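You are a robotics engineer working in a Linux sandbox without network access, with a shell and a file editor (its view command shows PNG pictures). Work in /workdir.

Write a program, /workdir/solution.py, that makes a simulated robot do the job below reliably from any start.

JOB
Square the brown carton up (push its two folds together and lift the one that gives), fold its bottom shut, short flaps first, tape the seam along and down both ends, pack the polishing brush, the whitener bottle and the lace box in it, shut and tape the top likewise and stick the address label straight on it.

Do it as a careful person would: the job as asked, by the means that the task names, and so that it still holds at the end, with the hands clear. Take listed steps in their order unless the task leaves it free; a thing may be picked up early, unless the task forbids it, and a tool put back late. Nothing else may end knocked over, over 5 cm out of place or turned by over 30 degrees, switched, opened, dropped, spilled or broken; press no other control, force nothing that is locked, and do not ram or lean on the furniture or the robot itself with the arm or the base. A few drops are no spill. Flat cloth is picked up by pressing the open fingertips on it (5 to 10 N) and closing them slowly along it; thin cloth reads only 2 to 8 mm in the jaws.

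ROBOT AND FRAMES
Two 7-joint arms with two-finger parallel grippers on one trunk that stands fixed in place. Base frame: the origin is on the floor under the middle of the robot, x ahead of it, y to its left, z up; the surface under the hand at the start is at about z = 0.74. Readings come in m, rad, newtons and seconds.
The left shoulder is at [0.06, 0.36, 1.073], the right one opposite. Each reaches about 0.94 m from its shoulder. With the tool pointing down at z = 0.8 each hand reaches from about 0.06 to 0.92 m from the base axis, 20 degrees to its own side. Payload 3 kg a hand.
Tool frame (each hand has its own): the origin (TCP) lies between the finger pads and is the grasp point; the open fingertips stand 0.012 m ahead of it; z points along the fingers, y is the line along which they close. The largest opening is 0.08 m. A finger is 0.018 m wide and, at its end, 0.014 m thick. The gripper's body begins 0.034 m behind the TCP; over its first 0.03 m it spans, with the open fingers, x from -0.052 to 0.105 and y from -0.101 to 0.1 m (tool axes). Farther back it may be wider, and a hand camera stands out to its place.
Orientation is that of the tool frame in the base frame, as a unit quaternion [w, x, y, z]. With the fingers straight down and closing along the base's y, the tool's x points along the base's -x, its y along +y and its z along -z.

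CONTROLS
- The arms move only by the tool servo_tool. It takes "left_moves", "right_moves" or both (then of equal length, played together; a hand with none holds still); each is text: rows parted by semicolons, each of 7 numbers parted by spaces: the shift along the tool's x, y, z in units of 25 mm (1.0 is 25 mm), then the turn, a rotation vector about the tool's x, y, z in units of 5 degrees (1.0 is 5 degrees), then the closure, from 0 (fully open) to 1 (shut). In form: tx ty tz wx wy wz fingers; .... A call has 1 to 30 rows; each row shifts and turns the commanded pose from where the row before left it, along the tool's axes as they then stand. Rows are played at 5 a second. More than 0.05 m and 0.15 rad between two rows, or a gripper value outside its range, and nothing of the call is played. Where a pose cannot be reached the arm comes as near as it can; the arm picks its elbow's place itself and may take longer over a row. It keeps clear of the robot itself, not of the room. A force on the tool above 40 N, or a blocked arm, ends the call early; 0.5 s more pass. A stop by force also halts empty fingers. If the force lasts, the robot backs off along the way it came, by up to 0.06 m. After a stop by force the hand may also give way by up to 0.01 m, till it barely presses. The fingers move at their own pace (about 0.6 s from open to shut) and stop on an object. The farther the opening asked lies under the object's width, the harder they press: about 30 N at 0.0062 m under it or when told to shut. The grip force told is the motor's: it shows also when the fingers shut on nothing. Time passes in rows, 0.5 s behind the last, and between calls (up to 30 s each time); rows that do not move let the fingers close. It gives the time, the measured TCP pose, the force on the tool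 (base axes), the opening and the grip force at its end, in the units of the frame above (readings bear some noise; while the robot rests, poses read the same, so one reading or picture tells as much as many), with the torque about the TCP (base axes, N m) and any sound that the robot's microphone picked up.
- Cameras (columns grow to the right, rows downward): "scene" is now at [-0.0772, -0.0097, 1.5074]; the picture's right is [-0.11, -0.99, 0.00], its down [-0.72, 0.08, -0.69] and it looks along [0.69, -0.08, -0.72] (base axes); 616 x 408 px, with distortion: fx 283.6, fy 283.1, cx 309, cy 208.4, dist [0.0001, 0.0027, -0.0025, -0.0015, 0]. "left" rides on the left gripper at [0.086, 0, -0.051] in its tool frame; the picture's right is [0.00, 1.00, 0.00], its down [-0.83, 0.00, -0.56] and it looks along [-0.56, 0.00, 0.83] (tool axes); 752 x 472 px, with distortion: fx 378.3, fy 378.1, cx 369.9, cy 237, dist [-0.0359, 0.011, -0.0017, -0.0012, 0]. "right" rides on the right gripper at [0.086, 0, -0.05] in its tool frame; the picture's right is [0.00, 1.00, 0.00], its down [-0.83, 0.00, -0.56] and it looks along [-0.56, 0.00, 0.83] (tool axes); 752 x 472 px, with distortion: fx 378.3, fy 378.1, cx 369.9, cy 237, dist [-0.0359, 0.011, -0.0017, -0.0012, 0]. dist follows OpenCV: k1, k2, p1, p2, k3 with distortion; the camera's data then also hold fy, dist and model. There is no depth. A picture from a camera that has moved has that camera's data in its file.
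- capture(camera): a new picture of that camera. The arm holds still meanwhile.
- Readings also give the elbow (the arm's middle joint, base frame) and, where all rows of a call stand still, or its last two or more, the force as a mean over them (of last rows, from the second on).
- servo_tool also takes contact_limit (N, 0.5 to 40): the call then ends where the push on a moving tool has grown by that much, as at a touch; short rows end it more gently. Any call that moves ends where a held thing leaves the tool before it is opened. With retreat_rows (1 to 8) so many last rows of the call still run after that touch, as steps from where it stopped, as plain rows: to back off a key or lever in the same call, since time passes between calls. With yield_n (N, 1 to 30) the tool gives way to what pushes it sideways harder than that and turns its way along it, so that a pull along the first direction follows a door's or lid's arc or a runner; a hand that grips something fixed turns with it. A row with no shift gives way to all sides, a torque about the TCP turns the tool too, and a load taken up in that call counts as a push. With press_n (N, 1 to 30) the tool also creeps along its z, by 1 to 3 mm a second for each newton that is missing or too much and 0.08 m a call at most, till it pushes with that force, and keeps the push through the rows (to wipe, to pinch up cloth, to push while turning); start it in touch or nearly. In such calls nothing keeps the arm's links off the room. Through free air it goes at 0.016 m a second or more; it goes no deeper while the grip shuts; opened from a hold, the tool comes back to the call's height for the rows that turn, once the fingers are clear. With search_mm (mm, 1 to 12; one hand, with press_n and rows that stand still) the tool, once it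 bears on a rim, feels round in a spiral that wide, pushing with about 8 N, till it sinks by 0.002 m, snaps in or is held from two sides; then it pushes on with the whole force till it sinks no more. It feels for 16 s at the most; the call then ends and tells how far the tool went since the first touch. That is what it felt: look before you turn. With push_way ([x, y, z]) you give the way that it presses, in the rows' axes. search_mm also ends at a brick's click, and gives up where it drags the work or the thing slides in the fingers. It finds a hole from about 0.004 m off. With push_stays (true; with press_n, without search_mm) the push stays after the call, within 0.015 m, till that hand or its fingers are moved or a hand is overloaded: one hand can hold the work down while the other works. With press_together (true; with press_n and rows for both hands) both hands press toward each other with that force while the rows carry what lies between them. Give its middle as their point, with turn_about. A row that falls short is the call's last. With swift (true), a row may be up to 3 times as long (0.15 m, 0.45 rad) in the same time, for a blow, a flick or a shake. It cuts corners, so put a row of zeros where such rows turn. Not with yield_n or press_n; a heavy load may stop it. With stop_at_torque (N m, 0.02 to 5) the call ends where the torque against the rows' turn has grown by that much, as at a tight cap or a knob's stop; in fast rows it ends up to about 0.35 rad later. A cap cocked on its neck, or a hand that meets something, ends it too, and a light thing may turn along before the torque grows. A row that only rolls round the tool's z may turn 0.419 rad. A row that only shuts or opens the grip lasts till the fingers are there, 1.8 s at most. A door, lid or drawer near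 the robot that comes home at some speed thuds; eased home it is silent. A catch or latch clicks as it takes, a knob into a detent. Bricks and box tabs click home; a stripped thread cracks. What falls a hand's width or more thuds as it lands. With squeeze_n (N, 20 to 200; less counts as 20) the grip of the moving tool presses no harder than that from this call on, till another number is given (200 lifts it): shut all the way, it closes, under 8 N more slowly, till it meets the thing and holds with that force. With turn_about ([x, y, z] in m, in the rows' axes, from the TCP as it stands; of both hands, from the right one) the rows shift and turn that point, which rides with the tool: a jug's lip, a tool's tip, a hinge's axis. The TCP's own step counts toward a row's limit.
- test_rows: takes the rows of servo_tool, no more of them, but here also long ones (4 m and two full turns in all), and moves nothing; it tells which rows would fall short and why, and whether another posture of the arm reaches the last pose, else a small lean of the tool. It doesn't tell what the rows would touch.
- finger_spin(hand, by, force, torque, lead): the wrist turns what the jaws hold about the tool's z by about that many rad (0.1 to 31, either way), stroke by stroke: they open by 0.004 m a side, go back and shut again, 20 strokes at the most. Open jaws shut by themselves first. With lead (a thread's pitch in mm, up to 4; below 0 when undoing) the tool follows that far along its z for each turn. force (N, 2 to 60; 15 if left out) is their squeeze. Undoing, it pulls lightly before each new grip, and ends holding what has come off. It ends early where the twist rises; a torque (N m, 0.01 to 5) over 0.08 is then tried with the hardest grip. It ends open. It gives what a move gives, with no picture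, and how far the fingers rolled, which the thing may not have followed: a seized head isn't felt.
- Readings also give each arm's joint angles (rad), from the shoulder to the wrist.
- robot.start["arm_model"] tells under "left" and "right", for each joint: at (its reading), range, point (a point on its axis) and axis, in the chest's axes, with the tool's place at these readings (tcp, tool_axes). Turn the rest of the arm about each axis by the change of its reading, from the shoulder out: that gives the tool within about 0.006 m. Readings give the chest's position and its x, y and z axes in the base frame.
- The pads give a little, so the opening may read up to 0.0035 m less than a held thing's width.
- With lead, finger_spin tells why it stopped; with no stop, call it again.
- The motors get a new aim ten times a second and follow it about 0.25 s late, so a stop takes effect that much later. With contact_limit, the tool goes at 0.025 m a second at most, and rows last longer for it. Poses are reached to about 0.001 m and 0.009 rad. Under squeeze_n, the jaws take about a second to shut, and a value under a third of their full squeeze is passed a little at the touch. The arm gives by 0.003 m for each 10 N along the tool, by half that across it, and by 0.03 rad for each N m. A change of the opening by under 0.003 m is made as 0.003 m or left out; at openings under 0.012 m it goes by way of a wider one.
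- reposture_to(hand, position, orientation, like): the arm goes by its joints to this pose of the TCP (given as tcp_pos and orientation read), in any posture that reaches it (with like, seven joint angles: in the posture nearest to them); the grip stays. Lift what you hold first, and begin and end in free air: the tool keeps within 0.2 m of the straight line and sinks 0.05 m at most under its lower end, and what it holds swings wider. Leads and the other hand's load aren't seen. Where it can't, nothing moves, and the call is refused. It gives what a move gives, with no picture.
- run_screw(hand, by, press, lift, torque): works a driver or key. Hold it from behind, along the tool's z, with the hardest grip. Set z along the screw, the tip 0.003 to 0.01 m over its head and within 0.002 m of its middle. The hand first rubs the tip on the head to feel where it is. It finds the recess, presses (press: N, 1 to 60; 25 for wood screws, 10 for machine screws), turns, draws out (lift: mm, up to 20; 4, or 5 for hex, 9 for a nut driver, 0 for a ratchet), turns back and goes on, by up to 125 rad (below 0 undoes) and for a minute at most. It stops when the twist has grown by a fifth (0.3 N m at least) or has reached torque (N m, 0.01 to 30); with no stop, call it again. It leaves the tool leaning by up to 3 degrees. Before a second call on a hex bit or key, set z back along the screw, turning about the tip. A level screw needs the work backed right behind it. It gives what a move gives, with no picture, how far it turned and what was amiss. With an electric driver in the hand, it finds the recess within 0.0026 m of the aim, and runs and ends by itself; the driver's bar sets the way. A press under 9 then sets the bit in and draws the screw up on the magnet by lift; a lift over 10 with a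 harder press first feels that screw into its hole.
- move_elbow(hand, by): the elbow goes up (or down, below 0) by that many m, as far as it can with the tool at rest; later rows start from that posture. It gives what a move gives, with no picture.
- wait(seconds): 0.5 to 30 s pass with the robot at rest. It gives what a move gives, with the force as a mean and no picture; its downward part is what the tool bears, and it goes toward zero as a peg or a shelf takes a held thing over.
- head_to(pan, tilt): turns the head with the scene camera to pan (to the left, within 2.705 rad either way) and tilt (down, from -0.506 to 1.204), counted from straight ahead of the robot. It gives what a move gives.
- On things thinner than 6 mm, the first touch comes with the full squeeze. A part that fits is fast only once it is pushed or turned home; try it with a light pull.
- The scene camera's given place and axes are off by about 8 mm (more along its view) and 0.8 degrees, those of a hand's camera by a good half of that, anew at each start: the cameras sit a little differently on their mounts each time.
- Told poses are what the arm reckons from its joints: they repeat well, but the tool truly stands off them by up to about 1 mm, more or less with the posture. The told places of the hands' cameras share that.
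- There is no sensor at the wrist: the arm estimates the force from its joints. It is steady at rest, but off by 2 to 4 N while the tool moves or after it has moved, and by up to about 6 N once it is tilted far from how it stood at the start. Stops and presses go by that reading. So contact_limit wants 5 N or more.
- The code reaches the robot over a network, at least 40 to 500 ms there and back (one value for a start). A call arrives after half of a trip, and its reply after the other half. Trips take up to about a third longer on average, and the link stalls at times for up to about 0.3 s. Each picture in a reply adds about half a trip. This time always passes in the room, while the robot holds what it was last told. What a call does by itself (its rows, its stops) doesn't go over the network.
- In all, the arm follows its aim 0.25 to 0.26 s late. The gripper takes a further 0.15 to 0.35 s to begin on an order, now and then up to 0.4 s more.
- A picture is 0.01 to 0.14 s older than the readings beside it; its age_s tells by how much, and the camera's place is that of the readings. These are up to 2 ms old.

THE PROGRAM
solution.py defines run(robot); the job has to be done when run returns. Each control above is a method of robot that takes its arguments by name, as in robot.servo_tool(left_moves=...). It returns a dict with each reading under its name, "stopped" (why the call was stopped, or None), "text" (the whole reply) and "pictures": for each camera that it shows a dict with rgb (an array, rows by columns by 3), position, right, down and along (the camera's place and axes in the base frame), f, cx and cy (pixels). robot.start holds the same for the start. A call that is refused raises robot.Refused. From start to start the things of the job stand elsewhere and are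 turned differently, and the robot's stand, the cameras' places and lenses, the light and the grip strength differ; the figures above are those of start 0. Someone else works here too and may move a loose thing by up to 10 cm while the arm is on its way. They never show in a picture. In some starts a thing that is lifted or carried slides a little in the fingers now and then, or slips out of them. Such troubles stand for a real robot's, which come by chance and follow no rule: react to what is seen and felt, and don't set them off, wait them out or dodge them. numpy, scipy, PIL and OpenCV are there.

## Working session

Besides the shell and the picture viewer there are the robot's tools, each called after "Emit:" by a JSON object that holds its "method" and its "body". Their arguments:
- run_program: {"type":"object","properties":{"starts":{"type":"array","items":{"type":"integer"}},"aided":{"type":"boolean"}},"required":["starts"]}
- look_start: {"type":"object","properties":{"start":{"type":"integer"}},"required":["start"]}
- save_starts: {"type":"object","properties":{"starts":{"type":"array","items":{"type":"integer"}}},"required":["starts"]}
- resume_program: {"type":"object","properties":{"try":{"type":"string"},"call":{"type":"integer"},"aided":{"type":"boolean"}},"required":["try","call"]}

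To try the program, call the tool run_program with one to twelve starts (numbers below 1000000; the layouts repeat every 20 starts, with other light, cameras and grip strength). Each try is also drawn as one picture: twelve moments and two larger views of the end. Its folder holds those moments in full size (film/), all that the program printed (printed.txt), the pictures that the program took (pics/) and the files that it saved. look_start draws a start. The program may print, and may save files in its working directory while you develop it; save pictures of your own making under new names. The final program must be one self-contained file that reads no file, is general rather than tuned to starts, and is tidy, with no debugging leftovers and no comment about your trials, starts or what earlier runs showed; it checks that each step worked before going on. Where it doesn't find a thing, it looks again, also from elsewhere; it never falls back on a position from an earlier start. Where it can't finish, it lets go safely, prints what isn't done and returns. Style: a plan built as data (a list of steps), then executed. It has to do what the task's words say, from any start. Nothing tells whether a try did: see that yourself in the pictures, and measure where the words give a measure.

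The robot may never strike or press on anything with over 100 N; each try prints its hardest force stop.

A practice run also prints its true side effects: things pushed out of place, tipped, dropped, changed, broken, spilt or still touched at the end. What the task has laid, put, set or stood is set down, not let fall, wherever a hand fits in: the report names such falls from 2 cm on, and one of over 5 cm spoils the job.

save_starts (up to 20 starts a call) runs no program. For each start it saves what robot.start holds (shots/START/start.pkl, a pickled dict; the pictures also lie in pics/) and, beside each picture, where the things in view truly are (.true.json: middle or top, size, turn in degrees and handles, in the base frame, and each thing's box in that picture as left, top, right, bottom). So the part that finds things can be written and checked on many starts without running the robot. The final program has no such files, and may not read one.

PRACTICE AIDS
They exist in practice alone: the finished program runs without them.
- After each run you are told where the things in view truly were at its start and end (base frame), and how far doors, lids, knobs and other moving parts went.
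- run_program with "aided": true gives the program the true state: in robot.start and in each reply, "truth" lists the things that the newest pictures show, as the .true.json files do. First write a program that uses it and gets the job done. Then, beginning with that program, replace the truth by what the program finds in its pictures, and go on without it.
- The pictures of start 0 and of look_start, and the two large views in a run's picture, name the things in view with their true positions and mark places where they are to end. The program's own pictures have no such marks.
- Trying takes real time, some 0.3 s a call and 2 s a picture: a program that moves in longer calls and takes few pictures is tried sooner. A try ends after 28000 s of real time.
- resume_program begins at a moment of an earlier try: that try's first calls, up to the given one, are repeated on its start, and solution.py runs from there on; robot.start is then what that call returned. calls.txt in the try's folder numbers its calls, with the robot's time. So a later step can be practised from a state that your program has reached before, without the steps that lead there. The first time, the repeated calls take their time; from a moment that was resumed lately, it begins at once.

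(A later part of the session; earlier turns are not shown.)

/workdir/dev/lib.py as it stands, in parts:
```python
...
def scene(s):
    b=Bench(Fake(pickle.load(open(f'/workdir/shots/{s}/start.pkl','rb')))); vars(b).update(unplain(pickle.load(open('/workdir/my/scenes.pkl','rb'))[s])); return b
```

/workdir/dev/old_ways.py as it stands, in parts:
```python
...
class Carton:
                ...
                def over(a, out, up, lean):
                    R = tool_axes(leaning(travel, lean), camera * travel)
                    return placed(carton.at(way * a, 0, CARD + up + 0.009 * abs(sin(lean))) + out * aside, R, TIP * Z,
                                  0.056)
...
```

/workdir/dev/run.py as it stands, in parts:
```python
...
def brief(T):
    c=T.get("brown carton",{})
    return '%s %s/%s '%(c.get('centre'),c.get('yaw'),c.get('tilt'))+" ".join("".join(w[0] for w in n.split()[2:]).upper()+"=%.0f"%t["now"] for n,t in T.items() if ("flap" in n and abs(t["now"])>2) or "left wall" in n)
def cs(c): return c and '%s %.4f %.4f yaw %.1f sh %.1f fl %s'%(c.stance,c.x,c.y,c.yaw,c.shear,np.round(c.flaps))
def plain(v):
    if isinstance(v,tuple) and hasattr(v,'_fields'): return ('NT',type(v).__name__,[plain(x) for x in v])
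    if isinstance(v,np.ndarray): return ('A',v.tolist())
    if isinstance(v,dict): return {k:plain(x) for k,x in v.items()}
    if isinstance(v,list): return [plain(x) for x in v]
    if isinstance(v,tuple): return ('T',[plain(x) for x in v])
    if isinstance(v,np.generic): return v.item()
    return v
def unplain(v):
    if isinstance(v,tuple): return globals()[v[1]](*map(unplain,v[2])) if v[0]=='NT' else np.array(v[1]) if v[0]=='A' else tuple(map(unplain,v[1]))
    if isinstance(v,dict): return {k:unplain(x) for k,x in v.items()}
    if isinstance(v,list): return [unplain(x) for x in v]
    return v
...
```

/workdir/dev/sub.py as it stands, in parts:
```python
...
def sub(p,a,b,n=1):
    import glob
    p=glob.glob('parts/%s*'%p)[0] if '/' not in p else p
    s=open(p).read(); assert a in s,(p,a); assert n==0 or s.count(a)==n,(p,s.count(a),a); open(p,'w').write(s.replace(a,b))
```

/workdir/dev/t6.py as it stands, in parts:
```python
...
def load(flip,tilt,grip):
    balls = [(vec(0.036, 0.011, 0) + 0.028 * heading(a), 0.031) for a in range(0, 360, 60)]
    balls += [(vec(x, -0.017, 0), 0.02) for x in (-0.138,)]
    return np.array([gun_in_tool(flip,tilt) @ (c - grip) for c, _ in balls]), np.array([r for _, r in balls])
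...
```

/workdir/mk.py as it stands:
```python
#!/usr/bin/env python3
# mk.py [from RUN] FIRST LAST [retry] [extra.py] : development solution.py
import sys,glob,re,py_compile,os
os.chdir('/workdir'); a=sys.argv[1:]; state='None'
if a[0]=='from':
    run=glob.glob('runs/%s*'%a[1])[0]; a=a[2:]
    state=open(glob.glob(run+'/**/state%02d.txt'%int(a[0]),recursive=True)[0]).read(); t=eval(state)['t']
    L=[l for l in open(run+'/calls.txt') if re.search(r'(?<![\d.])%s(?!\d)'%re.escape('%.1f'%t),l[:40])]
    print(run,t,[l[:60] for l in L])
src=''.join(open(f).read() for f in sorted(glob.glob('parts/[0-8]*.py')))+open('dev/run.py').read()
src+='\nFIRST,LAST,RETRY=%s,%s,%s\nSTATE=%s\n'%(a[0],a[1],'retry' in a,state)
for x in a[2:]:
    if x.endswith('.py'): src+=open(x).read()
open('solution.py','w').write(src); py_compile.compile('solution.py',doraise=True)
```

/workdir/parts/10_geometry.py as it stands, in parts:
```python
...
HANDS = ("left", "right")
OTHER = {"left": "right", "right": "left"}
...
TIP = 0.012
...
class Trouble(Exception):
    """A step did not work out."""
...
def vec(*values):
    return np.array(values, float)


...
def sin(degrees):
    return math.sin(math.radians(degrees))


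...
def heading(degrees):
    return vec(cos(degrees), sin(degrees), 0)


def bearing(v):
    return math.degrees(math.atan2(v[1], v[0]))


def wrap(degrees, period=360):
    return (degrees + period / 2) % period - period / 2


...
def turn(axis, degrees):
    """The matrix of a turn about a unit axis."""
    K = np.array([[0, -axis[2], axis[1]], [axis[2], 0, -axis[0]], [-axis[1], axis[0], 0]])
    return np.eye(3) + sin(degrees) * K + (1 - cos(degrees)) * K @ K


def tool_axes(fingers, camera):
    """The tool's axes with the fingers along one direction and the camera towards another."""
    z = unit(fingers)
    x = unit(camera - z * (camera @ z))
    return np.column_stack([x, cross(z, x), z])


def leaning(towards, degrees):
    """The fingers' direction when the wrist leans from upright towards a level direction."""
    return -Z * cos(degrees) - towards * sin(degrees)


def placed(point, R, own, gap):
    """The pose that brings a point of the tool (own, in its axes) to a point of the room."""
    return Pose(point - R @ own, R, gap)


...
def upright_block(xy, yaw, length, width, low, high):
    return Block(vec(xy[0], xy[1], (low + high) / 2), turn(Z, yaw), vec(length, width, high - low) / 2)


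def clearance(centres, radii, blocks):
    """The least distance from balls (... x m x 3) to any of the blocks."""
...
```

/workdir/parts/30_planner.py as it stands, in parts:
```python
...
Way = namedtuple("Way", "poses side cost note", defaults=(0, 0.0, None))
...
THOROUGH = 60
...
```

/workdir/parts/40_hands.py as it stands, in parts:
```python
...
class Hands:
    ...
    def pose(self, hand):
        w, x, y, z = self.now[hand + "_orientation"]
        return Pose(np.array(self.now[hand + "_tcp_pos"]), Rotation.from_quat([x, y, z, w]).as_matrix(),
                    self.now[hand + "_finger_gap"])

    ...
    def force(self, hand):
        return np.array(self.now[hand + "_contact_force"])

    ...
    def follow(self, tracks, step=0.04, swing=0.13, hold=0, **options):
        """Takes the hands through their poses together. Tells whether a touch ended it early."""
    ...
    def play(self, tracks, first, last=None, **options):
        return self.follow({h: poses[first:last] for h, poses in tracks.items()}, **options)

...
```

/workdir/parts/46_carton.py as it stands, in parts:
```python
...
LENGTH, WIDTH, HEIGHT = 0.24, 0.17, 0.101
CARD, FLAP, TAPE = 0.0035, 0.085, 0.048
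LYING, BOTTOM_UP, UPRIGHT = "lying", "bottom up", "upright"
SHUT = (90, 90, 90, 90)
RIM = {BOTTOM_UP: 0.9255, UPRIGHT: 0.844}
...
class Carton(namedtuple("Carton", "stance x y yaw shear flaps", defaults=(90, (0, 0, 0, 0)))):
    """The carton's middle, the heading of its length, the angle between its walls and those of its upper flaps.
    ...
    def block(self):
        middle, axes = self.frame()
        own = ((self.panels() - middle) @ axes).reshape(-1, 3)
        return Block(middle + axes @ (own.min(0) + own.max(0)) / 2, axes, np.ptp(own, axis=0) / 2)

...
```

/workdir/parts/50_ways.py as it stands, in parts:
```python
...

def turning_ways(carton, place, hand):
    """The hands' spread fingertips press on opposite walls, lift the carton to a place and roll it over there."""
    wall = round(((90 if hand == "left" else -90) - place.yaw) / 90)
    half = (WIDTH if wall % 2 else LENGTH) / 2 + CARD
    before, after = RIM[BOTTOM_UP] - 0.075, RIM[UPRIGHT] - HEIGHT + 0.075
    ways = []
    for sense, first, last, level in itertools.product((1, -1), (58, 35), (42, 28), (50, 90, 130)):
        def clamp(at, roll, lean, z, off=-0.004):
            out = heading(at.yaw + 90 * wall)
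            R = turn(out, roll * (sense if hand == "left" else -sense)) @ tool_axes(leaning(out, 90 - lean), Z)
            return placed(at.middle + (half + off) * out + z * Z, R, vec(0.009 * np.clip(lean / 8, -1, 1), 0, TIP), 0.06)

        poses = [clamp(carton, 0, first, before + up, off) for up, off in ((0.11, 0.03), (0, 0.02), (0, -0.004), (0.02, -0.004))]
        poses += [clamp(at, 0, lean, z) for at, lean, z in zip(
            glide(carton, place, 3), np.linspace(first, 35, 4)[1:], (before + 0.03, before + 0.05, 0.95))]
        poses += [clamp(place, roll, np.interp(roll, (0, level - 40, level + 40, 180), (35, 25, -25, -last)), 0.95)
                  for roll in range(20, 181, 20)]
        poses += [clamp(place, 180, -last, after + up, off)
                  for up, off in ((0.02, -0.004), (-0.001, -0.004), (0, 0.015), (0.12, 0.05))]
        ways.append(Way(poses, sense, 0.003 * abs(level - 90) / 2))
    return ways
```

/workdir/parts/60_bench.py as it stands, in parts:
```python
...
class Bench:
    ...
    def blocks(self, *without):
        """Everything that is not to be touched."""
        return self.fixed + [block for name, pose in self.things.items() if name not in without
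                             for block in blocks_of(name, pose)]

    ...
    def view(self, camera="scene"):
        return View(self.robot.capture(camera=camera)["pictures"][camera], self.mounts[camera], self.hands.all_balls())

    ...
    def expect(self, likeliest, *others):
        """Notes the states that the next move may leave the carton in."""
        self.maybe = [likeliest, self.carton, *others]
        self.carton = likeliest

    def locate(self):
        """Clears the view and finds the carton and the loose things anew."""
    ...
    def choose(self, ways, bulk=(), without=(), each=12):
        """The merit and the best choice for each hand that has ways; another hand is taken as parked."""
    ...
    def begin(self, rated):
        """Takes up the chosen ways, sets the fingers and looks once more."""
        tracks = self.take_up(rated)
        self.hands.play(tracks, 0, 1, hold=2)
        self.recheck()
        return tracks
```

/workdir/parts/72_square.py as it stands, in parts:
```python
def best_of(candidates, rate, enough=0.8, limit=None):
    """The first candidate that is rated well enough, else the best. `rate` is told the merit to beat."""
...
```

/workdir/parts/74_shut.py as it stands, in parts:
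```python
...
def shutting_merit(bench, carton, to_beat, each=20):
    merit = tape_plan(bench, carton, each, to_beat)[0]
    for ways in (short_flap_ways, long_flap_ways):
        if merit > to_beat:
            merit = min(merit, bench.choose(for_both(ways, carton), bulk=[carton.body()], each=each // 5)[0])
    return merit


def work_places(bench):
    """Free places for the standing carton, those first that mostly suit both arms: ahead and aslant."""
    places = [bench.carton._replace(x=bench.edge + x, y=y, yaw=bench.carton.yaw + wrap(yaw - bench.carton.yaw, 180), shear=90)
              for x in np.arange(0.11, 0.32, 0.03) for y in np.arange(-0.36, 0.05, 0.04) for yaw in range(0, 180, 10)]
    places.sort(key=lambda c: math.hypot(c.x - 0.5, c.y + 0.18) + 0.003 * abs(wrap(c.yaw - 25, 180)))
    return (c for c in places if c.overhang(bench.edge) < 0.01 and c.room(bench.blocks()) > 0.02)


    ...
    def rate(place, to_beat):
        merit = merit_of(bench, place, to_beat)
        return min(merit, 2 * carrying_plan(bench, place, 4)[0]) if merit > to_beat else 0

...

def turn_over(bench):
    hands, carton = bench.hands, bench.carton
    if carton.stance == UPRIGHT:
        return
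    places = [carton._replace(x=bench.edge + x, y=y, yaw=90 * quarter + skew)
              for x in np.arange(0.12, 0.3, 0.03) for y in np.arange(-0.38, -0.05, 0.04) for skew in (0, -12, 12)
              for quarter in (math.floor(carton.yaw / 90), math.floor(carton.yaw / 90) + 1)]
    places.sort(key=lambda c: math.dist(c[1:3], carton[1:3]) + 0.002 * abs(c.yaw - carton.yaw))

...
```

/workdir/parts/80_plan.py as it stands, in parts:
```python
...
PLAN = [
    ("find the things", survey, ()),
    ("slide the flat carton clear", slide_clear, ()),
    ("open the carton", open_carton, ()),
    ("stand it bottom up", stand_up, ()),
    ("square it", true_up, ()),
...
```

```bash
cd /workdir; cat > dev/e46.py <<'EOF'
def exp(b):
    h=b.hands; h.aim={k:h.pose(k) for k in HANDS}; b.robot.capture(camera='scene')
    def frame():
        T=b.robot.T['brown carton']; return np.array(T['centre'])*(1,1,0)+0.0868*heading(T['yaw']+90),T['yaw']
    def go(lean,z,off,dx=0,gap=0.06,**k):
        def P(k):
            out=heading(yaw+(180 if k=='left' else 0))
            return placed(c+dx*X+(LENGTH/2+CARD+off)*out+z*Z,tool_axes(leaning(out,90-lean),Z),vec(0.009*np.clip(lean/8,-1,1),0,TIP),gap)
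        h.follow({x:[P(x)] for x in HANDS},**k)
    def tell(s):
        b.robot.capture(camera='scene'); print(s,b.robot.t,h.force('left'),h.force('right'),brief(b.robot.T)[:34])
    c,yaw=frame()
    go(35,0.96,0.02)
    for lean in (35,15,0):
        c,yaw=frame()
        go(lean,0.885,0.015,step=0.02); go(lean,0.885,-0.005,step=0.005,hold=1); tell('clamp %d'%lean)
        go(lean,0.905,-0.005,step=0.02); tell('up')
        go(lean,0.905,-0.005,0.015,step=0.005); tell('side')
        go(lean,0.885,-0.005,0.015,step=0.01); go(lean,0.885,0.015,0.015,step=0.01); tell('free')
PLAN.insert(9,("exp",exp,()))
EOF
./mk.py from 042 9 10 dev/e46.py
```

```text
runs/042_start5 483.9 ['207 483.9 s reposture_to\n']
```

Emit:
{"method": "resume_program", "body": {"try": "042_start5", "call": 216, "aided": true}}

```text
start 5: the program ran to its end; ended at 541 s after 32 calls; force stops 0; side effects: none; picture: runs/046_start5/film.png
truly, at the start (base frame, m): brown carton middle [0.514, -0.248, 0.742], turned -89.0 degrees; polishing brush middle [0.385, -0.021, 0.759], turned -164.0 degrees; brown carton inside top [0.469, -0.249, 0.828], turned -89.0 degrees; whitener bottle middle [0.37, 0.09, 0.775], turned -24.0 degrees; lace box middle [0.462, 0.131, 0.755], turned 178.0 degrees; address label middle [0.523, -0.015, 0.815], turned -87.0 degrees; label feeder middle [0.549, -0.013, 0.777], turned -87.0 degrees; brown carton back bottom flap middle [0.423, -0.42, 0.752], turned to 0.0 degrees (shut 90.0, open 0.0); brown carton front bottom flap middle [0.42, -0.25, 0.742], turned to 0.0 degrees (shut 90.0, open 0.0); brown carton left bottom flap middle [0.423, -0.215, 0.749], turned to 0.0 degrees (shut 90.0, open 0.0); brown carton back wall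 middle [0.517, -0.418, 0.752], turned to 178.0 degrees (shut 90.0, open 0.0); brown carton left wall middle [0.513, -0.213, 0.749], turned to 2.0 degrees (shut 90.0, open 0.0); brown carton back top flap middle [0.61, -0.416, 0.752], turned to 0.0 degrees (shut 90.0, open 0.0); brown carton front top flap middle [0.608, -0.247, 0.742], turned to 0.0 degrees (shut 90.0, open 0.0); brown carton left top flap middle [0.603, -0.212, 0.749], turned to 0.0 degrees (shut 90.0, open 0.0); steel rod middle [0.505, 0.302, 0.762], turned 0.0 degrees
truly, at the end (base frame, m): brown carton middle [0.343, -0.329, 0.876], turned -91.0 degrees; polishing brush middle [0.385, -0.021, 0.759], turned -164.0 degrees; brown carton inside top [0.43, -0.33, 0.921], turned -91.0 degrees; whitener bottle middle [0.37, 0.09, 0.775], turned -24.0 degrees; lace box middle [0.462, 0.131, 0.755], turned 178.0 degrees; address label middle [0.523, -0.015, 0.815], turned -87.0 degrees; brown carton right wall middle [0.428, -0.453, 0.876], turned to 89.7 degrees (shut 90.0, open 0.0); brown carton left wall middle [0.432, -0.209, 0.876], turned to 89.7 degrees (shut 90.0, open 0.0); brown carton right bottom flap middle [0.429, -0.409, 0.921], turned to 92.7 degrees (shut 90.0, open 0.0); brown carton left bottom flap middle [0.431, -0.252, 0.921], turned to 93.0 degrees (shut 90.0, open 0.0); brown carton left top flap middle [0.432, -0.208, 0.787], turned to -1.2 degrees (shut 90.0, open 0.0); brown carton right top flap middle [0.428, -0.452, 0.787], turned to 0.5 degrees (shut 90.0, open 0.0); brown carton back bottom flap middle [0.474, -0.332, 0.927], turned to 90.4 degrees (shut 90.0, open 0.0); brown carton front bottom flap middle [0.386, -0.33, 0.927], turned to 90.4 degrees (shut 90.0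, open 0.0); brown carton back wall middle [0.517, -0.332, 0.876], turned to 90.3 degrees (shut 90.0, open 0.0); brown carton front top flap middle [0.343, -0.329, 0.783], turned to 0.4 degrees (shut 90.0, open 0.0)
truly, parts that move: brown carton back bottom flap turns from 90 (shut) to 0 (open) degrees: 0 at the start, 0 to 90.4 on the way, 90.4 at the end; brown carton front bottom flap turns from 90 (shut) to 0 (open) degrees: 0 at the start, 0 to 90.5 on the way, 90.4 at the end; brown carton left bottom flap turns from 90 (shut) to 0 (open) degrees: 0 at the start, 0 to 93.8 on the way, 93 at the end; brown carton back wall turns from 90 (shut) to 0 (open) degrees: 178 at the start, 90.3 to 178 on the way, 90.3 at the end; brown carton left wall turns from 90 (shut) to 0 (open) degrees: 2 at the start, 2 to 89.7 on the way, 89.7 at the end; brown carton back top flap turns from 90 (shut) to 0 (open) degrees: 0 at the start, 0 to 0 on the way, 0 at the end; brown carton front top flap turns from 90 (shut) to 0 (open) degrees: 0 at the start, 0 to 1.6 on the way, 0.4 at the end; brown carton left top flap turns from 90 (shut) to 0 (open) degrees: 0 at the start, -1.3 to 0 on the way, -1.2 at the end
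clamp 35 516.7 [-0.2 13.5  1.1] [ -3.3 -13.1   2.9] [0.313, -0.33, 0.876] -91.0/90 LW=
up 518.0 [ 0.3 12.4 -0.6] [ -0.4 -13.    0.4] [0.313, -0.329, 0.876] -91.0/90 LW
side 519.6 [-1.6 13.   0.7] [ -2.9 -15.1   0.3] [0.313, -0.329, 0.876] -91.0/90 LW
free 522.2 [-0.1 -0.9  0.2] [-1.4  1.2  2.2] [0.313, -0.329, 0.876] -91.0/90 LW
clamp 15 525.8 [-0.7 13.8  3.4] [ -3.  -13.2   0.5] [0.314, -0.329, 0.877] -91.0/90 LW
up 527.1 [-1.1 13.  -0.2] [ -2.5 -11.9   0.2] [0.313, -0.329, 0.896] -91.0/90 LW
side 528.8 [-1.6 12.2  0.2] [ -2.3 -14.3   1.4] [0.328, -0.328, 0.896] -91.0/90 LW
free 531.4 [-1.2  1.1  0.3] [-2.8 -0.2  0.9] [0.328, -0.329, 0.876] -91.0/90 LW
clamp 0 534.8 [-2.1 14.7  4.6] [ -2.8 -13.2   1.6] [0.328, -0.329, 0.876] -91.0/90 LW
up 536.1 [-1.2 13.6 -0.9] [ -2.3 -13.4   0.2] [0.329, -0.329, 0.895] -91.0/90 LW
side 537.8 [-1.4 11.8  0.6] [ -3.5 -14.5   0.1] [0.343, -0.329, 0.895] -91.0/90 LW
free 540.4 [-0.4  0.   0.3] [-4.6 -1.5  0.9] [0.343, -0.329, 0.876] -91.0/90 LW
9 exp t=540 real 36 cpu 0 bottom up 0.5194 -0.2425 yaw -134.4 sh 90.3 fl [90. 90. 91. 90.] | [0.343, -0.329, 0.876] -91.0/90 LW=90 RBF=93 LBF=93 BBF=90 FBF=90
```

```bash
cd /workdir
sed -e 's/for lean in (35,15,0)/for lean in (31,27,23,19)/' -e "s/go(lean,0.905,-0.005,0.015,step=0.005); tell('side')//" -e "s/go(lean,0.885,-0.005,0.015,step=0.01); go(lean,0.885,0.015,0.015,step=0.01); tell('free')/go(lean,0.885,-0.005,step=0.01); go(lean,0.885,0.015,step=0.01)/" -e "s/; tell('clamp %d'%lean)//" -e "s/tell('up')/tell('up %d'%lean)/" dev/e46.py > dev/e47.py; ./mk.py from 042 9 10 dev/e47.py
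```

```text
runs/042_start5 483.9 ['207 483.9 s reposture_to\n']
```

Emit:
{"method": "resume_program", "body": {"try": "042_start5", "call": 216, "aided": true}}

```text
start 5: the program ran to its end; ended at 539 s after 26 calls; force stops 0; side effects: none; picture: runs/047_start5/film.png
truly, at the start (base frame, m): brown carton middle [0.514, -0.248, 0.742], turned -89.0 degrees; polishing brush middle [0.385, -0.021, 0.759], turned -164.0 degrees; brown carton inside top [0.469, -0.249, 0.828], turned -89.0 degrees; whitener bottle middle [0.37, 0.09, 0.775], turned -24.0 degrees; lace box middle [0.462, 0.131, 0.755], turned 178.0 degrees; address label middle [0.523, -0.015, 0.815], turned -87.0 degrees; label feeder middle [0.549, -0.013, 0.777], turned -87.0 degrees; brown carton back bottom flap middle [0.423, -0.42, 0.752], turned to 0.0 degrees (shut 90.0, open 0.0); brown carton front bottom flap middle [0.42, -0.25, 0.742], turned to 0.0 degrees (shut 90.0, open 0.0); brown carton left bottom flap middle [0.423, -0.215, 0.749], turned to 0.0 degrees (shut 90.0, open 0.0); brown carton back wall middle [0.517, -0.418, 0.752], turned to 178.0 degrees (shut 90.0, open 0.0); brown carton left wall middle [0.513, -0.213, 0.749], turned to 2.0 degrees (shut 90.0, open 0.0); brown carton back top flap middle [0.61, -0.416, 0.752], turned to 0.0 degrees (shut 90.0, open 0.0); brown carton front top flap middle [0.608, -0.247, 0.742], turned to 0.0 degrees (shut 90.0, open 0.0); brown carton left top flap middle [0.603, -0.212, 0.749], turned to 0.0 degrees (shut 90.0, open 0.0); steel rod middle [0.505, 0.302, 0.762], turned 0.0 degrees
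truly, at the end (base frame, m): brown carton middle [0.314, -0.329, 0.876], turned -91.0 degrees; polishing brush middle [0.385, -0.021, 0.759], turned -164.0 degrees; brown carton inside top [0.401, -0.33, 0.921], turned -91.0 degrees; whitener bottle middle [0.37, 0.09, 0.775], turned -24.0 degrees; lace box middle [0.462, 0.131, 0.755], turned 178.0 degrees; brown carton right wall middle [0.399, -0.452, 0.876], turned to 89.7 degrees (shut 90.0, open 0.0); brown carton left wall middle [0.403, -0.209, 0.876], turned to 89.7 degrees (shut 90.0, open 0.0); brown carton left bottom flap middle [0.402, -0.252, 0.921], turned to 93.1 degrees (shut 90.0, open 0.0); brown carton right bottom flap middle [0.4, -0.409, 0.921], turned to 92.7 degrees (shut 90.0, open 0.0); brown carton left top flap middle [0.403, -0.208, 0.787], turned to -1.2 degrees (shut 90.0, open 0.0); brown carton right top flap middle [0.399, -0.452, 0.787], turned to 0.5 degrees (shut 90.0, open 0.0); brown carton back bottom flap middle [0.444, -0.332, 0.927], turned to 90.4 degrees (shut 90.0, open 0.0); brown carton front bottom flap middle [0.357, -0.33, 0.927], turned to 90.4 degrees (shut 90.0, open 0.0); brown carton back wall middle [0.488, -0.332, 0.876], turned to 90.3 degrees (shut 90.0, open 0.0); brown carton front top flap middle [0.315, -0.329, 0.783], turned to 1.2 degrees (shut 90.0, open 0.0); label feeder middle [0.549, -0.013, 0.777], turned -87.0 degrees
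truly, parts that move: brown carton back bottom flap turns from 90 (shut) to 0 (open) degrees: 0 at the start, 0 to 90.4 on the way, 90.4 at the end; brown carton front bottom flap turns from 90 (shut) to 0 (open) degrees: 0 at the start, 0 to 90.5 on the way, 90.4 at the end; brown carton left bottom flap turns from 90 (shut) to 0 (open) degrees: 0 at the start, 0 to 93.8 on the way, 93.1 at the end; brown carton back wall turns from 90 (shut) to 0 (open) degrees: 178 at the start, 90.3 to 178 on the way, 90.3 at the end; brown carton left wall turns from 90 (shut) to 0 (open) degrees: 2 at the start, 2 to 89.7 on the way, 89.7 at the end; brown carton back top flap turns from 90 (shut) to 0 (open) degrees: 0 at the start, 0 to 0 on the way, 0 at the end; brown carton front top flap turns from 90 (shut) to 0 (open) degrees: 0 at the start, 0 to 1.6 on the way, 1.2 at the end; brown carton left top flap turns from 90 (shut) to 0 (open) degrees: 0 at the start, -1.3 to 0 on the way, -1.2 at the end
up 31 517.6 [ 0.2 11.3 -1.5] [ -2.5 -13.6   0.8] [0.314, -0.33, 0.876] -91.0/90 LW=
up 27 523.8 [ 0.1 13.2  0.4] [ -2.4 -14.6   0.1] [0.314, -0.33, 0.876] -91.0/90 LW=
up 23 530.2 [ 0.1 13.2  0. ] [ -4.4 -15.5   0.6] [0.314, -0.329, 0.876] -91.0/90 LW
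up 19 536.4 [ 0.7 12.7 -1. ] [ -1.7 -13.2   0.4] [0.314, -0.329, 0.876] -91.0/90 LW
9 exp t=539 real 32 cpu 0 bottom up 0.5194 -0.2425 yaw -134.4 sh 90.3 fl [90. 90. 91. 90.] | [0.314, -0.329, 0.876] -91.0/90 LW=90 LBF=93 RBF=93 FBF=90 BBF=90
```

```bash
cd /workdir; cat dev/par.sh; cat dev/sub.py; cat dev/f9.py | head -40; cat dev/run.py | tail -22
```

```text
#!/bin/bash
# par.sh script [layouts] : run on all layouts in two processes
f=$1; shift; L=(${@:-$(seq 0 19)}); A=(); B=()
for i in "${!L[@]}"; do if ((i%2)); then B+=(${L[$i]}); else A+=(${L[$i]}); fi; done
export OMP_NUM_THREADS=1 OPENBLAS_NUM_THREADS=1
(timeout 550 python3 $f ${A[@]} > /workdir/my/a.txt 2>&1 & timeout 550 python3 $f ${B[@]} > /workdir/my/b.txt 2>&1; wait); cat /workdir/my/a.txt /workdir/my/b.txt | sed 's/np.float64//g' | sort -s -n -k1,1
import os; os.chdir('/workdir')
def sub(p,a,b,n=1):
    import glob
    p=glob.glob('parts/%s*'%p)[0] if '/' not in p else p
    s=open(p).read(); assert a in s,(p,a); assert n==0 or s.count(a)==n,(p,s.count(a),a); open(p,'w').write(s.replace(a,b))
exec(open('/workdir/dev/lib.py').read())
for s in map(int,sys.argv[1:]):
    b=scene(s); G=usable_grips(b)
    b.carton=Carton(BOTTOM_UP,b.edge+0.2,-0.28,-80)
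    out=[]
    for st in (BOTTOM_UP,UPRIGHT):
        def mo(p,tb): return shutting_merit(b,p,G,tb)
        m,c=best_of(work_places(b),mo,0.8,300)
        if not c: print(s,st,'none'); break
        path,l=carrying_path(b.carton,c)
        cm=carrying_merit(b,c)
        out.append((b.carton,c))
        print(s,st[:2],'from',cs(b.carton)[9:35],'to',cs(c)[9:35],'m %.2f carry %.2f room %.3f'%(m,cm,min(x.room(b.blocks()) for x in path[2:])),[ (h,[round(ch.merit,2) for ch in b.planner.rate(h,pinching_ways(path,l,h),b.blocks(),[b.carton.body()],each=12)[:1]]) for h in HANDS],flush=True)
        if st==BOTTOM_UP:
            b.carton=c._replace(flaps=SHUT); tu=turning_plan(b); b.carton=(tu[1] or c)._replace(stance=UPRIGHT,flaps=(0,)*4)
    pickle.dump(plain(out),open(f'/workdir/my/places{s}.pkl','wb'))
    if 'left_tcp_pos' not in robot.start or 'chest position' not in robot.start: robot.start.update(robot.wait(seconds=0.5))
    b=Bench(robot); vars(b).update(unplain(S['bench'])); b.hands.aim=unplain(S['aim'])
    b.hands.load={h:(np.array(l[0]).reshape(-1,3),np.array(l[1])) for h,l in unplain(S['load']).items()}
    return b
_View=View.__init__
def _view(self,picture,mount,balls,n=[0]):
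    _View(self,picture,mount,balls); n[0]+=1
    pickle.dump(({k:(cv2.imencode('.png',v)[1] if k=='rgb' else v) for k,v in picture.items()},mount.copy(),balls),open('view%03d.pkl'%n[0],'wb'))
View.__init__=_view
def run(robot):
    robot=Proxy(robot)
    b=restore(robot,STATE) if STATE else Bench(robot)
    for k,(text,act,args) in list(enumerate(PLAN))[FIRST:LAST]:
        t0,c0=time.time(),time.process_time()
        print('##',k,text,file=robot.log,flush=True)
        try: ok=carry_out(b,text,act,args) if RETRY else (act(b,*args),True)[1]
        except Exception as e:
            ok=False; print('FAILED',k,text,repr(e)[:300],[f'{f.name}:{f.lineno}' for f in traceback.extract_tb(e.__traceback__)][1:6])
        print(k,text[:22],'t=%.0f real %.0f cpu %.0f'%(robot.t,time.time()-t0,time.process_time()-c0),cs(b.carton),'|',brief(robot.T))
        if not ok:
            robot.capture(camera='scene'); return
        save(b,k+1)
```

```bash
cd /workdir; cat > dev/f10.py <<'EOF'
exec(open('/workdir/dev/lib.py').read())
for s in map(int,sys.argv[1:]):
    b=scene(s); t=time.time()
    b.carton=Carton(BOTTOM_UP,b.edge+0.2,-0.28,-80)
    m,c=best_of(work_places(b),lambda p,tb: shutting_merit(b,p,tb),0.85,400)
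    print(s,'edge %.2f'%b.edge,cs(c),'m %.2f'%m,'%.0fs'%(time.time()-t),flush=True)
    pickle.dump(plain(c),open(f'/workdir/my/work{s}.pkl','wb'))
EOF
dev/par.sh dev/f10.py
```

```text
0 edge 0.38 bottom up 0.5240 -0.2000 yaw -150.0 sh 90.0 fl [0 0 0 0] m 0.74 33s
1 edge 0.29 bottom up 0.5220 -0.1600 yaw -150.0 sh 90.0 fl [0 0 0 0] m 1.04 3s
2 edge 0.24 bottom up 0.4960 -0.1600 yaw -130.0 sh 90.0 fl [0 0 0 0] m 0.99 5s
3 edge 0.24 bottom up 0.4360 -0.2400 yaw -80.0 sh 90.0 fl [0 0 0 0] m 0.59 32s
4 edge 0.24 bottom up 0.5000 -0.1600 yaw -130.0 sh 90.0 fl [0 0 0 0] m 1.05 5s
5 edge 0.29 bottom up 0.5180 -0.2400 yaw -140.0 sh 90.0 fl [0 0 0 0] m 0.88 5s
6 edge 0.38 bottom up 0.5240 -0.1600 yaw -150.0 sh 90.0 fl [0 0 0 0] m 0.90 1s
7 edge 0.29 bottom up 0.4880 -0.1600 yaw -130.0 sh 90.0 fl [0 0 0 0] m 0.89 8s
8 edge 0.24 bottom up 0.5300 -0.2000 yaw -140.0 sh 90.0 fl [0 0 0 0] m 0.92 4s
9 edge 0.24 bottom up 0.5000 -0.2000 yaw -130.0 sh 90.0 fl [0 0 0 0] m 0.89 4s
10 edge 0.24 bottom up 0.5260 -0.1600 yaw -140.0 sh 90.0 fl [0 0 0 0] m 0.98 3s
11 edge 0.39 bottom up 0.5280 -0.1600 yaw -150.0 sh 90.0 fl [0 0 0 0] m 0.93 1s
12 edge 0.24 bottom up 0.3760 -0.2000 yaw 0.0 sh 90.0 fl [0 0 0 0] m 0.94 12s
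13 edge 0.24 bottom up 0.5260 -0.2000 yaw -140.0 sh 90.0 fl [0 0 0 0] m 1.04 5s
14 edge 0.39 bottom up 0.5280 -0.2000 yaw -150.0 sh 90.0 fl [0 0 0 0] m 0.71 32s
15 edge 0.29 bottom up 0.5480 -0.1600 yaw -150.0 sh 90.0 fl [0 0 0 0] m 0.99 5s
16 edge 0.24 bottom up 0.3800 -0.1600 yaw -170.0 sh 90.0 fl [0 0 0 0] m 1.04 16s
17 edge 0.29 bottom up 0.5180 -0.1600 yaw -150.0 sh 90.0 fl [0 0 0 0] m 0.92 3s
18 edge 0.24 bottom up 0.4660 -0.1200 yaw -130.0 sh 90.0 fl [0 0 0 0] m 0.83 38s
19 edge 0.48 bottom up 0.6540 -0.2000 yaw -30.0 sh 90.0 fl [0 0 0 0] m 0.54 31s
```

```bash
cd /workdir; python3 - <<'EOF'
exec(open('dev/sub.py').read())
s=open('parts/50_ways.py').read()
i=s.index('def turning_ways')
s=s[:i]+'''def turning_line(carton, out):
    """Points on the axis that the carton is rolled about, beside one wall, with the roll that goes with each."""
    half = np.abs(carton.frame()[1].T @ out) @ (LENGTH / 2, WIDTH / 2, 0) + CARD
    before, after, clamp = RIM[BOTTOM_UP] - 0.072, RIM[UPRIGHT] - HEIGHT + 0.072, -0.005
    line = [(0.035, before + 0.12, 0), (0.016, before, 0), (clamp, before, 0), (clamp, before + 0.03, 0)]
    line += [(clamp, 0.99, roll) for roll in range(0, 181, 30)]
    line += [(clamp, after + 0.02, 180), (clamp, after - 0.001, 180), (0.016, after, 180), (0.04, after + 0.1, 180)]
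    return [(carton.middle + (half + off) * out + z * Z, roll) for off, z, roll in line]


def rolling_ways(carton, out):
    """The spread fingertips lie nearly flat on a wall, where alone they have a hold, and roll the carton over."""
    ways = []
    for sense, level in itertools.product((1, -1), (30, 90, 150)):
        poses = []
        for point, roll in turning_line(carton, out):
            lean = np.interp(roll, (level - 30, level + 30), (11, -11))
            R = turn(out, sense * roll) @ tool_axes(leaning(out, 90 - lean), -Z)
            poses.append(placed(point + 0.009 * abs(sin(lean)) * out, R, TIP * Z, 0.05))
        ways.append(Way(poses))
    return ways


def backing_ways(carton, out):
    """The edge of the shut fingertips is the pivot on the opposite wall."""
    ways = []
    for (lean, camera), swivel in itertools.product(((42, -1), (26, -1), (26, 1)), (0, 35, -35, 65, -65)):
        R = turn(out, swivel) @ tool_axes(leaning(out, 90 - lean), camera * Z)
        ways.append(Way([placed(point - 0.006 * Z, R, vec(0.009 * camera, 0, TIP), 0.0)
                         for point, _ in turning_line(carton, out)], cost=0.002 * abs(swivel)))
    return ways
'''
open('parts/50_ways.py','w').write(s)
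s=open('parts/74_shut.py').read()
i=s.index('def turn_over')
s=s[:i]+'''def turning_plan(bench, carton, each):
    """The merit and the choices for rolling the carton over between the hands, where it stands."""
    best = (0, None)
    for wall, hand in itertools.product(range(4), HANDS):
        out = heading(carton.yaw + 90 * wall)
        thick, radius = (WIDTH, 0.17) if wall % 2 else (LENGTH, 0.145)
        swept = upright_block(carton.middle, bearing(out), thick, 2 * radius, 0.99 - radius, 0.99 + radius)
        if out[1] * (1 if hand == "left" else -1) > -0.3 and clearance(corner_points(swept), 0.0, bench.blocks()) > 0.005:
            ways = {hand: rolling_ways(carton, out), OTHER[hand]: backing_ways(carton, -out)}
            best = max(best, bench.choose(ways, bulk=[carton.block(), swept], each=each), key=lambda rated: rated[0])
    return best


def corner_points(block):
    return block.centre + (np.array(list(itertools.product((-1, -0.5, 0, 0.5, 1), repeat=3))) * block.half) @ block.axes.T


def turn_over(bench):
    hands, carton = bench.hands, bench.carton
    if carton.stance == UPRIGHT:
        return
    tracks = bench.begin(turning_plan(bench, carton, THOROUGH))
    bench.expect(Carton(UPRIGHT, carton.x, carton.y, carton.yaw))
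    hands.play(tracks, 1, 2, step=0.02)
    hands.play(tracks, 2, 3, step=0.004, hold=2)
    hands.play(tracks, 3, 5, step=0.015, hold=1)
    bench.view()
    hands.play(tracks, 5, 8, swing=0.11, hold=1)
    bench.view()
    hands.play(tracks, 8, 11, swing=0.11, hold=1)
    bench.view()
    hands.play(tracks, 11, 12, step=0.02)
    hands.play(tracks, 12, 13, step=0.004, hold=1)
    hands.play(tracks, 13, 14, step=0.005)
    hands.play(tracks, 14, step=0.02)
    if bench.locate().stance != UPRIGHT:
        raise Trouble("the carton was not turned over")
'''
open('parts/74_shut.py','w').write(s)
EOF
cat > dev/f11.py <<'EOF'
exec(open('/workdir/dev/lib.py').read())
for s in map(int,sys.argv[1:]):
    b=scene(s); t=time.time()
    c=unplain(pickle.load(open(f'/workdir/my/work{s}.pkl','rb')))._replace(flaps=SHUT); b.carton=c
    m,ch=turning_plan(b,c,30)
    d=[]
    for wall,hand in itertools.product(range(4),HANDS):
        out=heading(c.yaw+90*wall)
        if out[1]*(1 if hand=='left' else -1)<-0.3: continue
        f=lambda h,w:max([x.merit for x in b.planner.rate(h,w,b.blocks(),[c.block()],each=20)],default=0)
        d.append('%s%d %.1f/%.1f'%(hand[0],wrap(bearing(out)),f(hand,rolling_ways(c,out)),f(OTHER[hand],backing_ways(c,-out))))
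    print(s,cs(c)[9:35],'m %.2f'%m,d,'%.0fs'%(time.time()-t),flush=True)
EOF
dev/par.sh dev/f11.py
```

```text
0  0.5240 -0.2000 yaw -150.0 m 1.14 ['r-150 0.0/0.0', 'r-60 1.4/1.1', 'l30 0.0/0.0', 'l120 0.0/1.4'] 0s
1  0.5220 -0.1600 yaw -150.0 m 1.31 ['r-150 0.0/0.0', 'r-60 1.4/1.3', 'l30 0.0/0.3', 'l120 0.5/1.4'] 1s
2  0.4960 -0.1600 yaw -130.0 m 0.00 ['r-130 0.0/1.3', 'r-40 0.0/0.0', 'l50 0.0/0.8', 'l140 0.0/0.0'] 0s
3  0.4360 -0.2400 yaw -80.0  m 0.83 ['r-80 1.3/0.8', 'l10 0.0/0.0', 'r10 0.0/0.9', 'l100 0.0/1.4', 'l-170 0.0/1.3', 'r-170 0.0/0.0'] 1s
4  0.5000 -0.1600 yaw -130.0 m 0.00 ['r-130 0.0/1.3', 'r-40 0.0/1.1', 'l50 0.0/0.6', 'l140 0.0/0.8'] 0s
5  0.5180 -0.2400 yaw -140.0 m 0.00 ['r-140 0.0/0.0', 'r-50 1.3/1.0', 'l40 0.0/0.5', 'l130 0.0/1.4'] 0s
6  0.5240 -0.1600 yaw -150.0 m 1.18 ['r-150 0.0/0.0', 'r-60 1.4/1.2', 'l30 0.0/0.0', 'l120 0.6/1.4'] 1s
7  0.4880 -0.1600 yaw -130.0 m 0.00 ['r-130 0.0/0.0', 'r-40 0.0/1.1', 'l50 0.0/0.4', 'l140 0.1/1.4'] 0s
8  0.5300 -0.2000 yaw -140.0 m 0.00 ['r-140 0.0/0.0', 'r-50 0.0/0.6', 'l40 0.0/0.4', 'l130 0.0/1.4'] 0s
9  0.5000 -0.2000 yaw -130.0 m 0.00 ['r-130 0.0/0.0', 'r-40 0.0/1.1', 'l50 0.0/0.8', 'l140 0.3/0.0'] 0s
10  0.5260 -0.1600 yaw -140.0 m 0.00 ['r-140 0.0/0.0', 'r-50 0.0/0.2', 'l40 0.0/0.4', 'l130 0.0/1.4'] 0s
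11  0.5280 -0.1600 yaw -150.0 m 1.17 ['r-150 0.0/0.0', 'r-60 1.4/1.1', 'l30 0.0/0.0', 'l120 0.0/1.4'] 0s
12  0.3760 -0.2000 yaw 0.0 sh m 0.73 ['l0 0.0/0.0', 'r0 0.0/0.0', 'l90 0.0/1.2', 'l-180 0.0/0.0', 'r-180 0.0/0.0', 'r-90 1.2/0.7'] 0s
13  0.5260 -0.2000 yaw -140.0 m 0.00 ['r-140 0.0/0.2', 'r-50 1.3/0.5', 'l40 0.0/0.5', 'l130 0.0/1.4'] 0s
14  0.5280 -0.2000 yaw -150.0 m 0.41 ['r-150 0.0/0.0', 'r-60 1.4/0.4', 'l30 0.0/0.0', 'l120 0.0/1.4'] 0s
15  0.5480 -0.1600 yaw -150.0 m 0.74 ['r-150 0.0/0.8', 'r-60 1.3/0.7', 'l30 0.0/0.6', 'l120 0.0/1.4'] 0s
16  0.3800 -0.1600 yaw -170.0 m 0.29 ['l-170 0.0/1.1', 'r-170 0.0/1.1', 'r-80 1.2/0.3', 'l10 0.0/0.0', 'r10 0.0/0.0', 'l100 0.0/1.3'] 1s
17  0.5180 -0.1600 yaw -150.0 m 1.32 ['r-150 0.0/0.0', 'r-60 1.4/1.3', 'l30 0.0/0.2', 'l120 0.5/1.4'] 1s
18  0.4660 -0.1200 yaw -130.0 m 0.00 ['r-130 0.0/0.0', 'r-40 0.0/1.1', 'l50 0.0/0.0', 'l140 0.1/0.0'] 0s
19  0.6540 -0.2000 yaw -30.0  m 0.00 ['r-30 0.0/1.2', 'l60 0.0/1.4', 'l150 0.7/0.0', 'r-120 1.4/0.0'] 0s
```

```bash
cd /workdir; cat > dev/f12.py <<'EOF'
exec(open('/workdir/dev/lib.py').read())
b=scene(2); b.things={}; b.fixed=b.fixed[:3]
for hand,brs in (('right',(-30,-45,-60,-90,-120,-135,-150)),('left',(30,45,60,90,120,135,150))):
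  for br in brs:
    row=[]
    for x in (0.40,0.52,0.64):
      for y in (-0.32,-0.2,-0.08):
        c=Carton(BOTTOM_UP,x,y,br+90,90,SHUT); out=heading(br)
        b.fixed[0]=b.fixed[0]._replace(centre=vec(3,0,0))
        f=lambda h,w:max([x.merit for x in b.planner.rate(h,w,b.blocks(),[c.block()],each=20)],default=0)
        w=rolling_ways(c,out)
        row.append('%.1f(%.1f %.1f)'%(f(hand,w),f(hand,[x._replace(poses=x.poses[:5]) for x in w[:1]]),f(hand,[x._replace(poses=x.poses[-5:]) for x in w[:1]])))
    print(hand[0],br,*row)
EOF
OMP_NUM_THREADS=1 python3 dev/f12.py
```

```text
r -30 1.3(1.4 1.4) 1.4(1.4 1.4) 1.4(1.4 1.4) 0.0(0.0 0.0) 0.0(0.5 0.0) 0.0(0.7 0.0) 0.0(0.0 0.0) 0.0(0.0 0.0) 0.0(0.0 0.0)
r -45 1.4(1.4 1.4) 1.4(1.4 1.4) 1.4(1.4 1.4) 1.1(1.2 1.2) 1.3(1.3 1.3) 1.3(1.3 1.3) 0.0(0.0 0.0) 0.0(0.0 0.0) 0.0(0.0 0.0)
r -60 1.4(1.4 1.4) 1.4(1.4 1.4) 1.4(1.4 1.4) 1.3(1.3 1.3) 1.4(1.4 1.4) 1.4(1.4 1.4) 0.0(0.0 0.0) 0.7(1.1 0.7) 1.2(1.2 1.2)
r -90 1.4(1.4 1.4) 1.3(1.3 1.3) 1.2(1.2 1.2) 1.4(1.4 1.4) 1.4(1.4 1.4) 1.4(1.4 1.4) 1.4(1.4 1.4) 1.4(1.4 1.4) 1.4(1.4 1.4)
r -120 0.5(0.6 0.6) 0.0(0.0 0.0) 0.0(0.0 0.0) 1.3(1.3 1.3) 1.1(1.1 1.2) 0.9(0.9 1.1) 1.4(1.4 1.4) 1.4(1.4 1.4) 1.4(1.4 1.4)
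r -135 0.0(0.0 0.0) 0.0(0.0 0.0) 0.0(0.0 0.0) 0.7(0.7 0.8) 0.0(0.0 0.4) 0.2(0.4 0.6) 1.3(1.3 1.4) 1.3(1.3 1.3) 1.3(1.3 1.3)
r -150 0.0(0.0 0.0) 0.0(0.0 0.0) 0.0(0.0 0.0) 0.0(0.0 0.0) 0.0(0.0 0.0) 0.0(0.0 0.0) 1.2(1.2 1.3) 1.0(1.1 1.2) 0.0(0.0 0.0)
l 30 0.0(0.0 0.0) 1.2(1.2 1.2) 1.3(1.3 1.3) 0.0(0.0 0.0) 0.0(0.0 0.0) 0.0(0.0 0.0) 0.0(0.0 0.0) 0.0(0.0 0.0) 0.0(0.0 0.0)
l 45 1.2(1.2 1.2) 1.4(1.4 1.4) 1.4(1.4 1.4) 0.0(0.0 0.0) 0.6(1.1 0.6) 1.2(1.3 1.3) 0.0(0.0 0.0) 0.0(0.0 0.0) 0.0(0.0 0.0)
l 60 1.4(1.4 1.4) 1.4(1.4 1.4) 1.4(1.4 1.4) 1.2(1.2 1.2) 1.3(1.3 1.3) 1.4(1.4 1.4) 0.0(0.0 0.0) 0.0(0.0 0.0) 0.9(1.2 0.9)
l 90 1.4(1.4 1.3) 1.4(1.4 1.4) 1.3(1.3 1.3) 1.4(1.4 1.4) 1.4(1.4 1.4) 1.4(1.4 1.4) 1.3(1.3 1.3) 1.4(1.4 1.4) 1.4(1.4 1.4)
l 120 0.0(0.0 0.0) 0.0(0.0 0.0) 0.0(0.0 0.0) 0.0(0.0 0.0) 0.0(0.2 0.2) 1.2(1.2 1.2) 0.3(0.6 0.6) 1.2(1.2 1.2) 1.3(1.3 1.3)
l 135 0.3(0.3 1.1) 0.5(0.6 0.3) 0.0(0.0 0.0) 0.0(0.4 0.3) 0.0(0.0 0.0) 0.0(0.0 0.0) 0.0(0.0 0.0) 0.0(0.0 0.0) 0.0(0.0 0.0)
l 150 0.0(0.0 1.3) 0.0(0.0 1.3) 0.8(0.7 0.8) 0.0(0.0 1.3) 0.5(0.1 1.2) 0.8(0.8 0.6) 0.8(0.8 1.2) 0.2(1.0 1.0) 0.0(0.0 0.0)
```

```bash
cd /workdir
python3 - <<'EOF'
import json,glob
for f in glob.glob('/workdir/shots/5/pics/*scene*.true.json'):
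    for t in json.load(open(f))['things']:
        if 'carton' not in t['name'] and 'rod' not in t['name']: print(json.dumps(t)[:700])
EOF
```

```text
{"name": "polishing brush", "centre": [0.385, -0.021, 0.759], "size": [0.12, 0.042, 0.038], "yaw": -164.0, "tilt": 0, "foot_top_z": [0.74, 0.778], "box": [265, 212, 288, 243]}
{"name": "whitener bottle", "centre": [0.37, 0.09, 0.775], "size": [0.042, 0.042, 0.071], "yaw": -24.0, "tilt": 0, "foot_top_z": [0.74, 0.811], "box": [239, 226, 254, 245]}
{"name": "lace box", "centre": [0.462, 0.131, 0.755], "size": [0.085, 0.048, 0.03], "yaw": 178.0, "tilt": 0, "foot_top_z": [0.74, 0.77], "box": [227, 208, 242, 232]}
{"name": "address label", "centre": [0.523, -0.015, 0.815], "size": [0.076, 0.114, 0.0], "yaw": -87.0, "tilt": 0, "foot_top_z": [0.814, 0.816], "box": [255, 178, 281, 204]}
{"name": "label feeder", "centre": [0.549, -0.013, 0.777], "size": [0.12, 0.118, 0.075], "yaw": -87.0, "tilt": 0, "foot_top_z": [0.74, 0.815], "box": [249, 173, 285, 210]}
```

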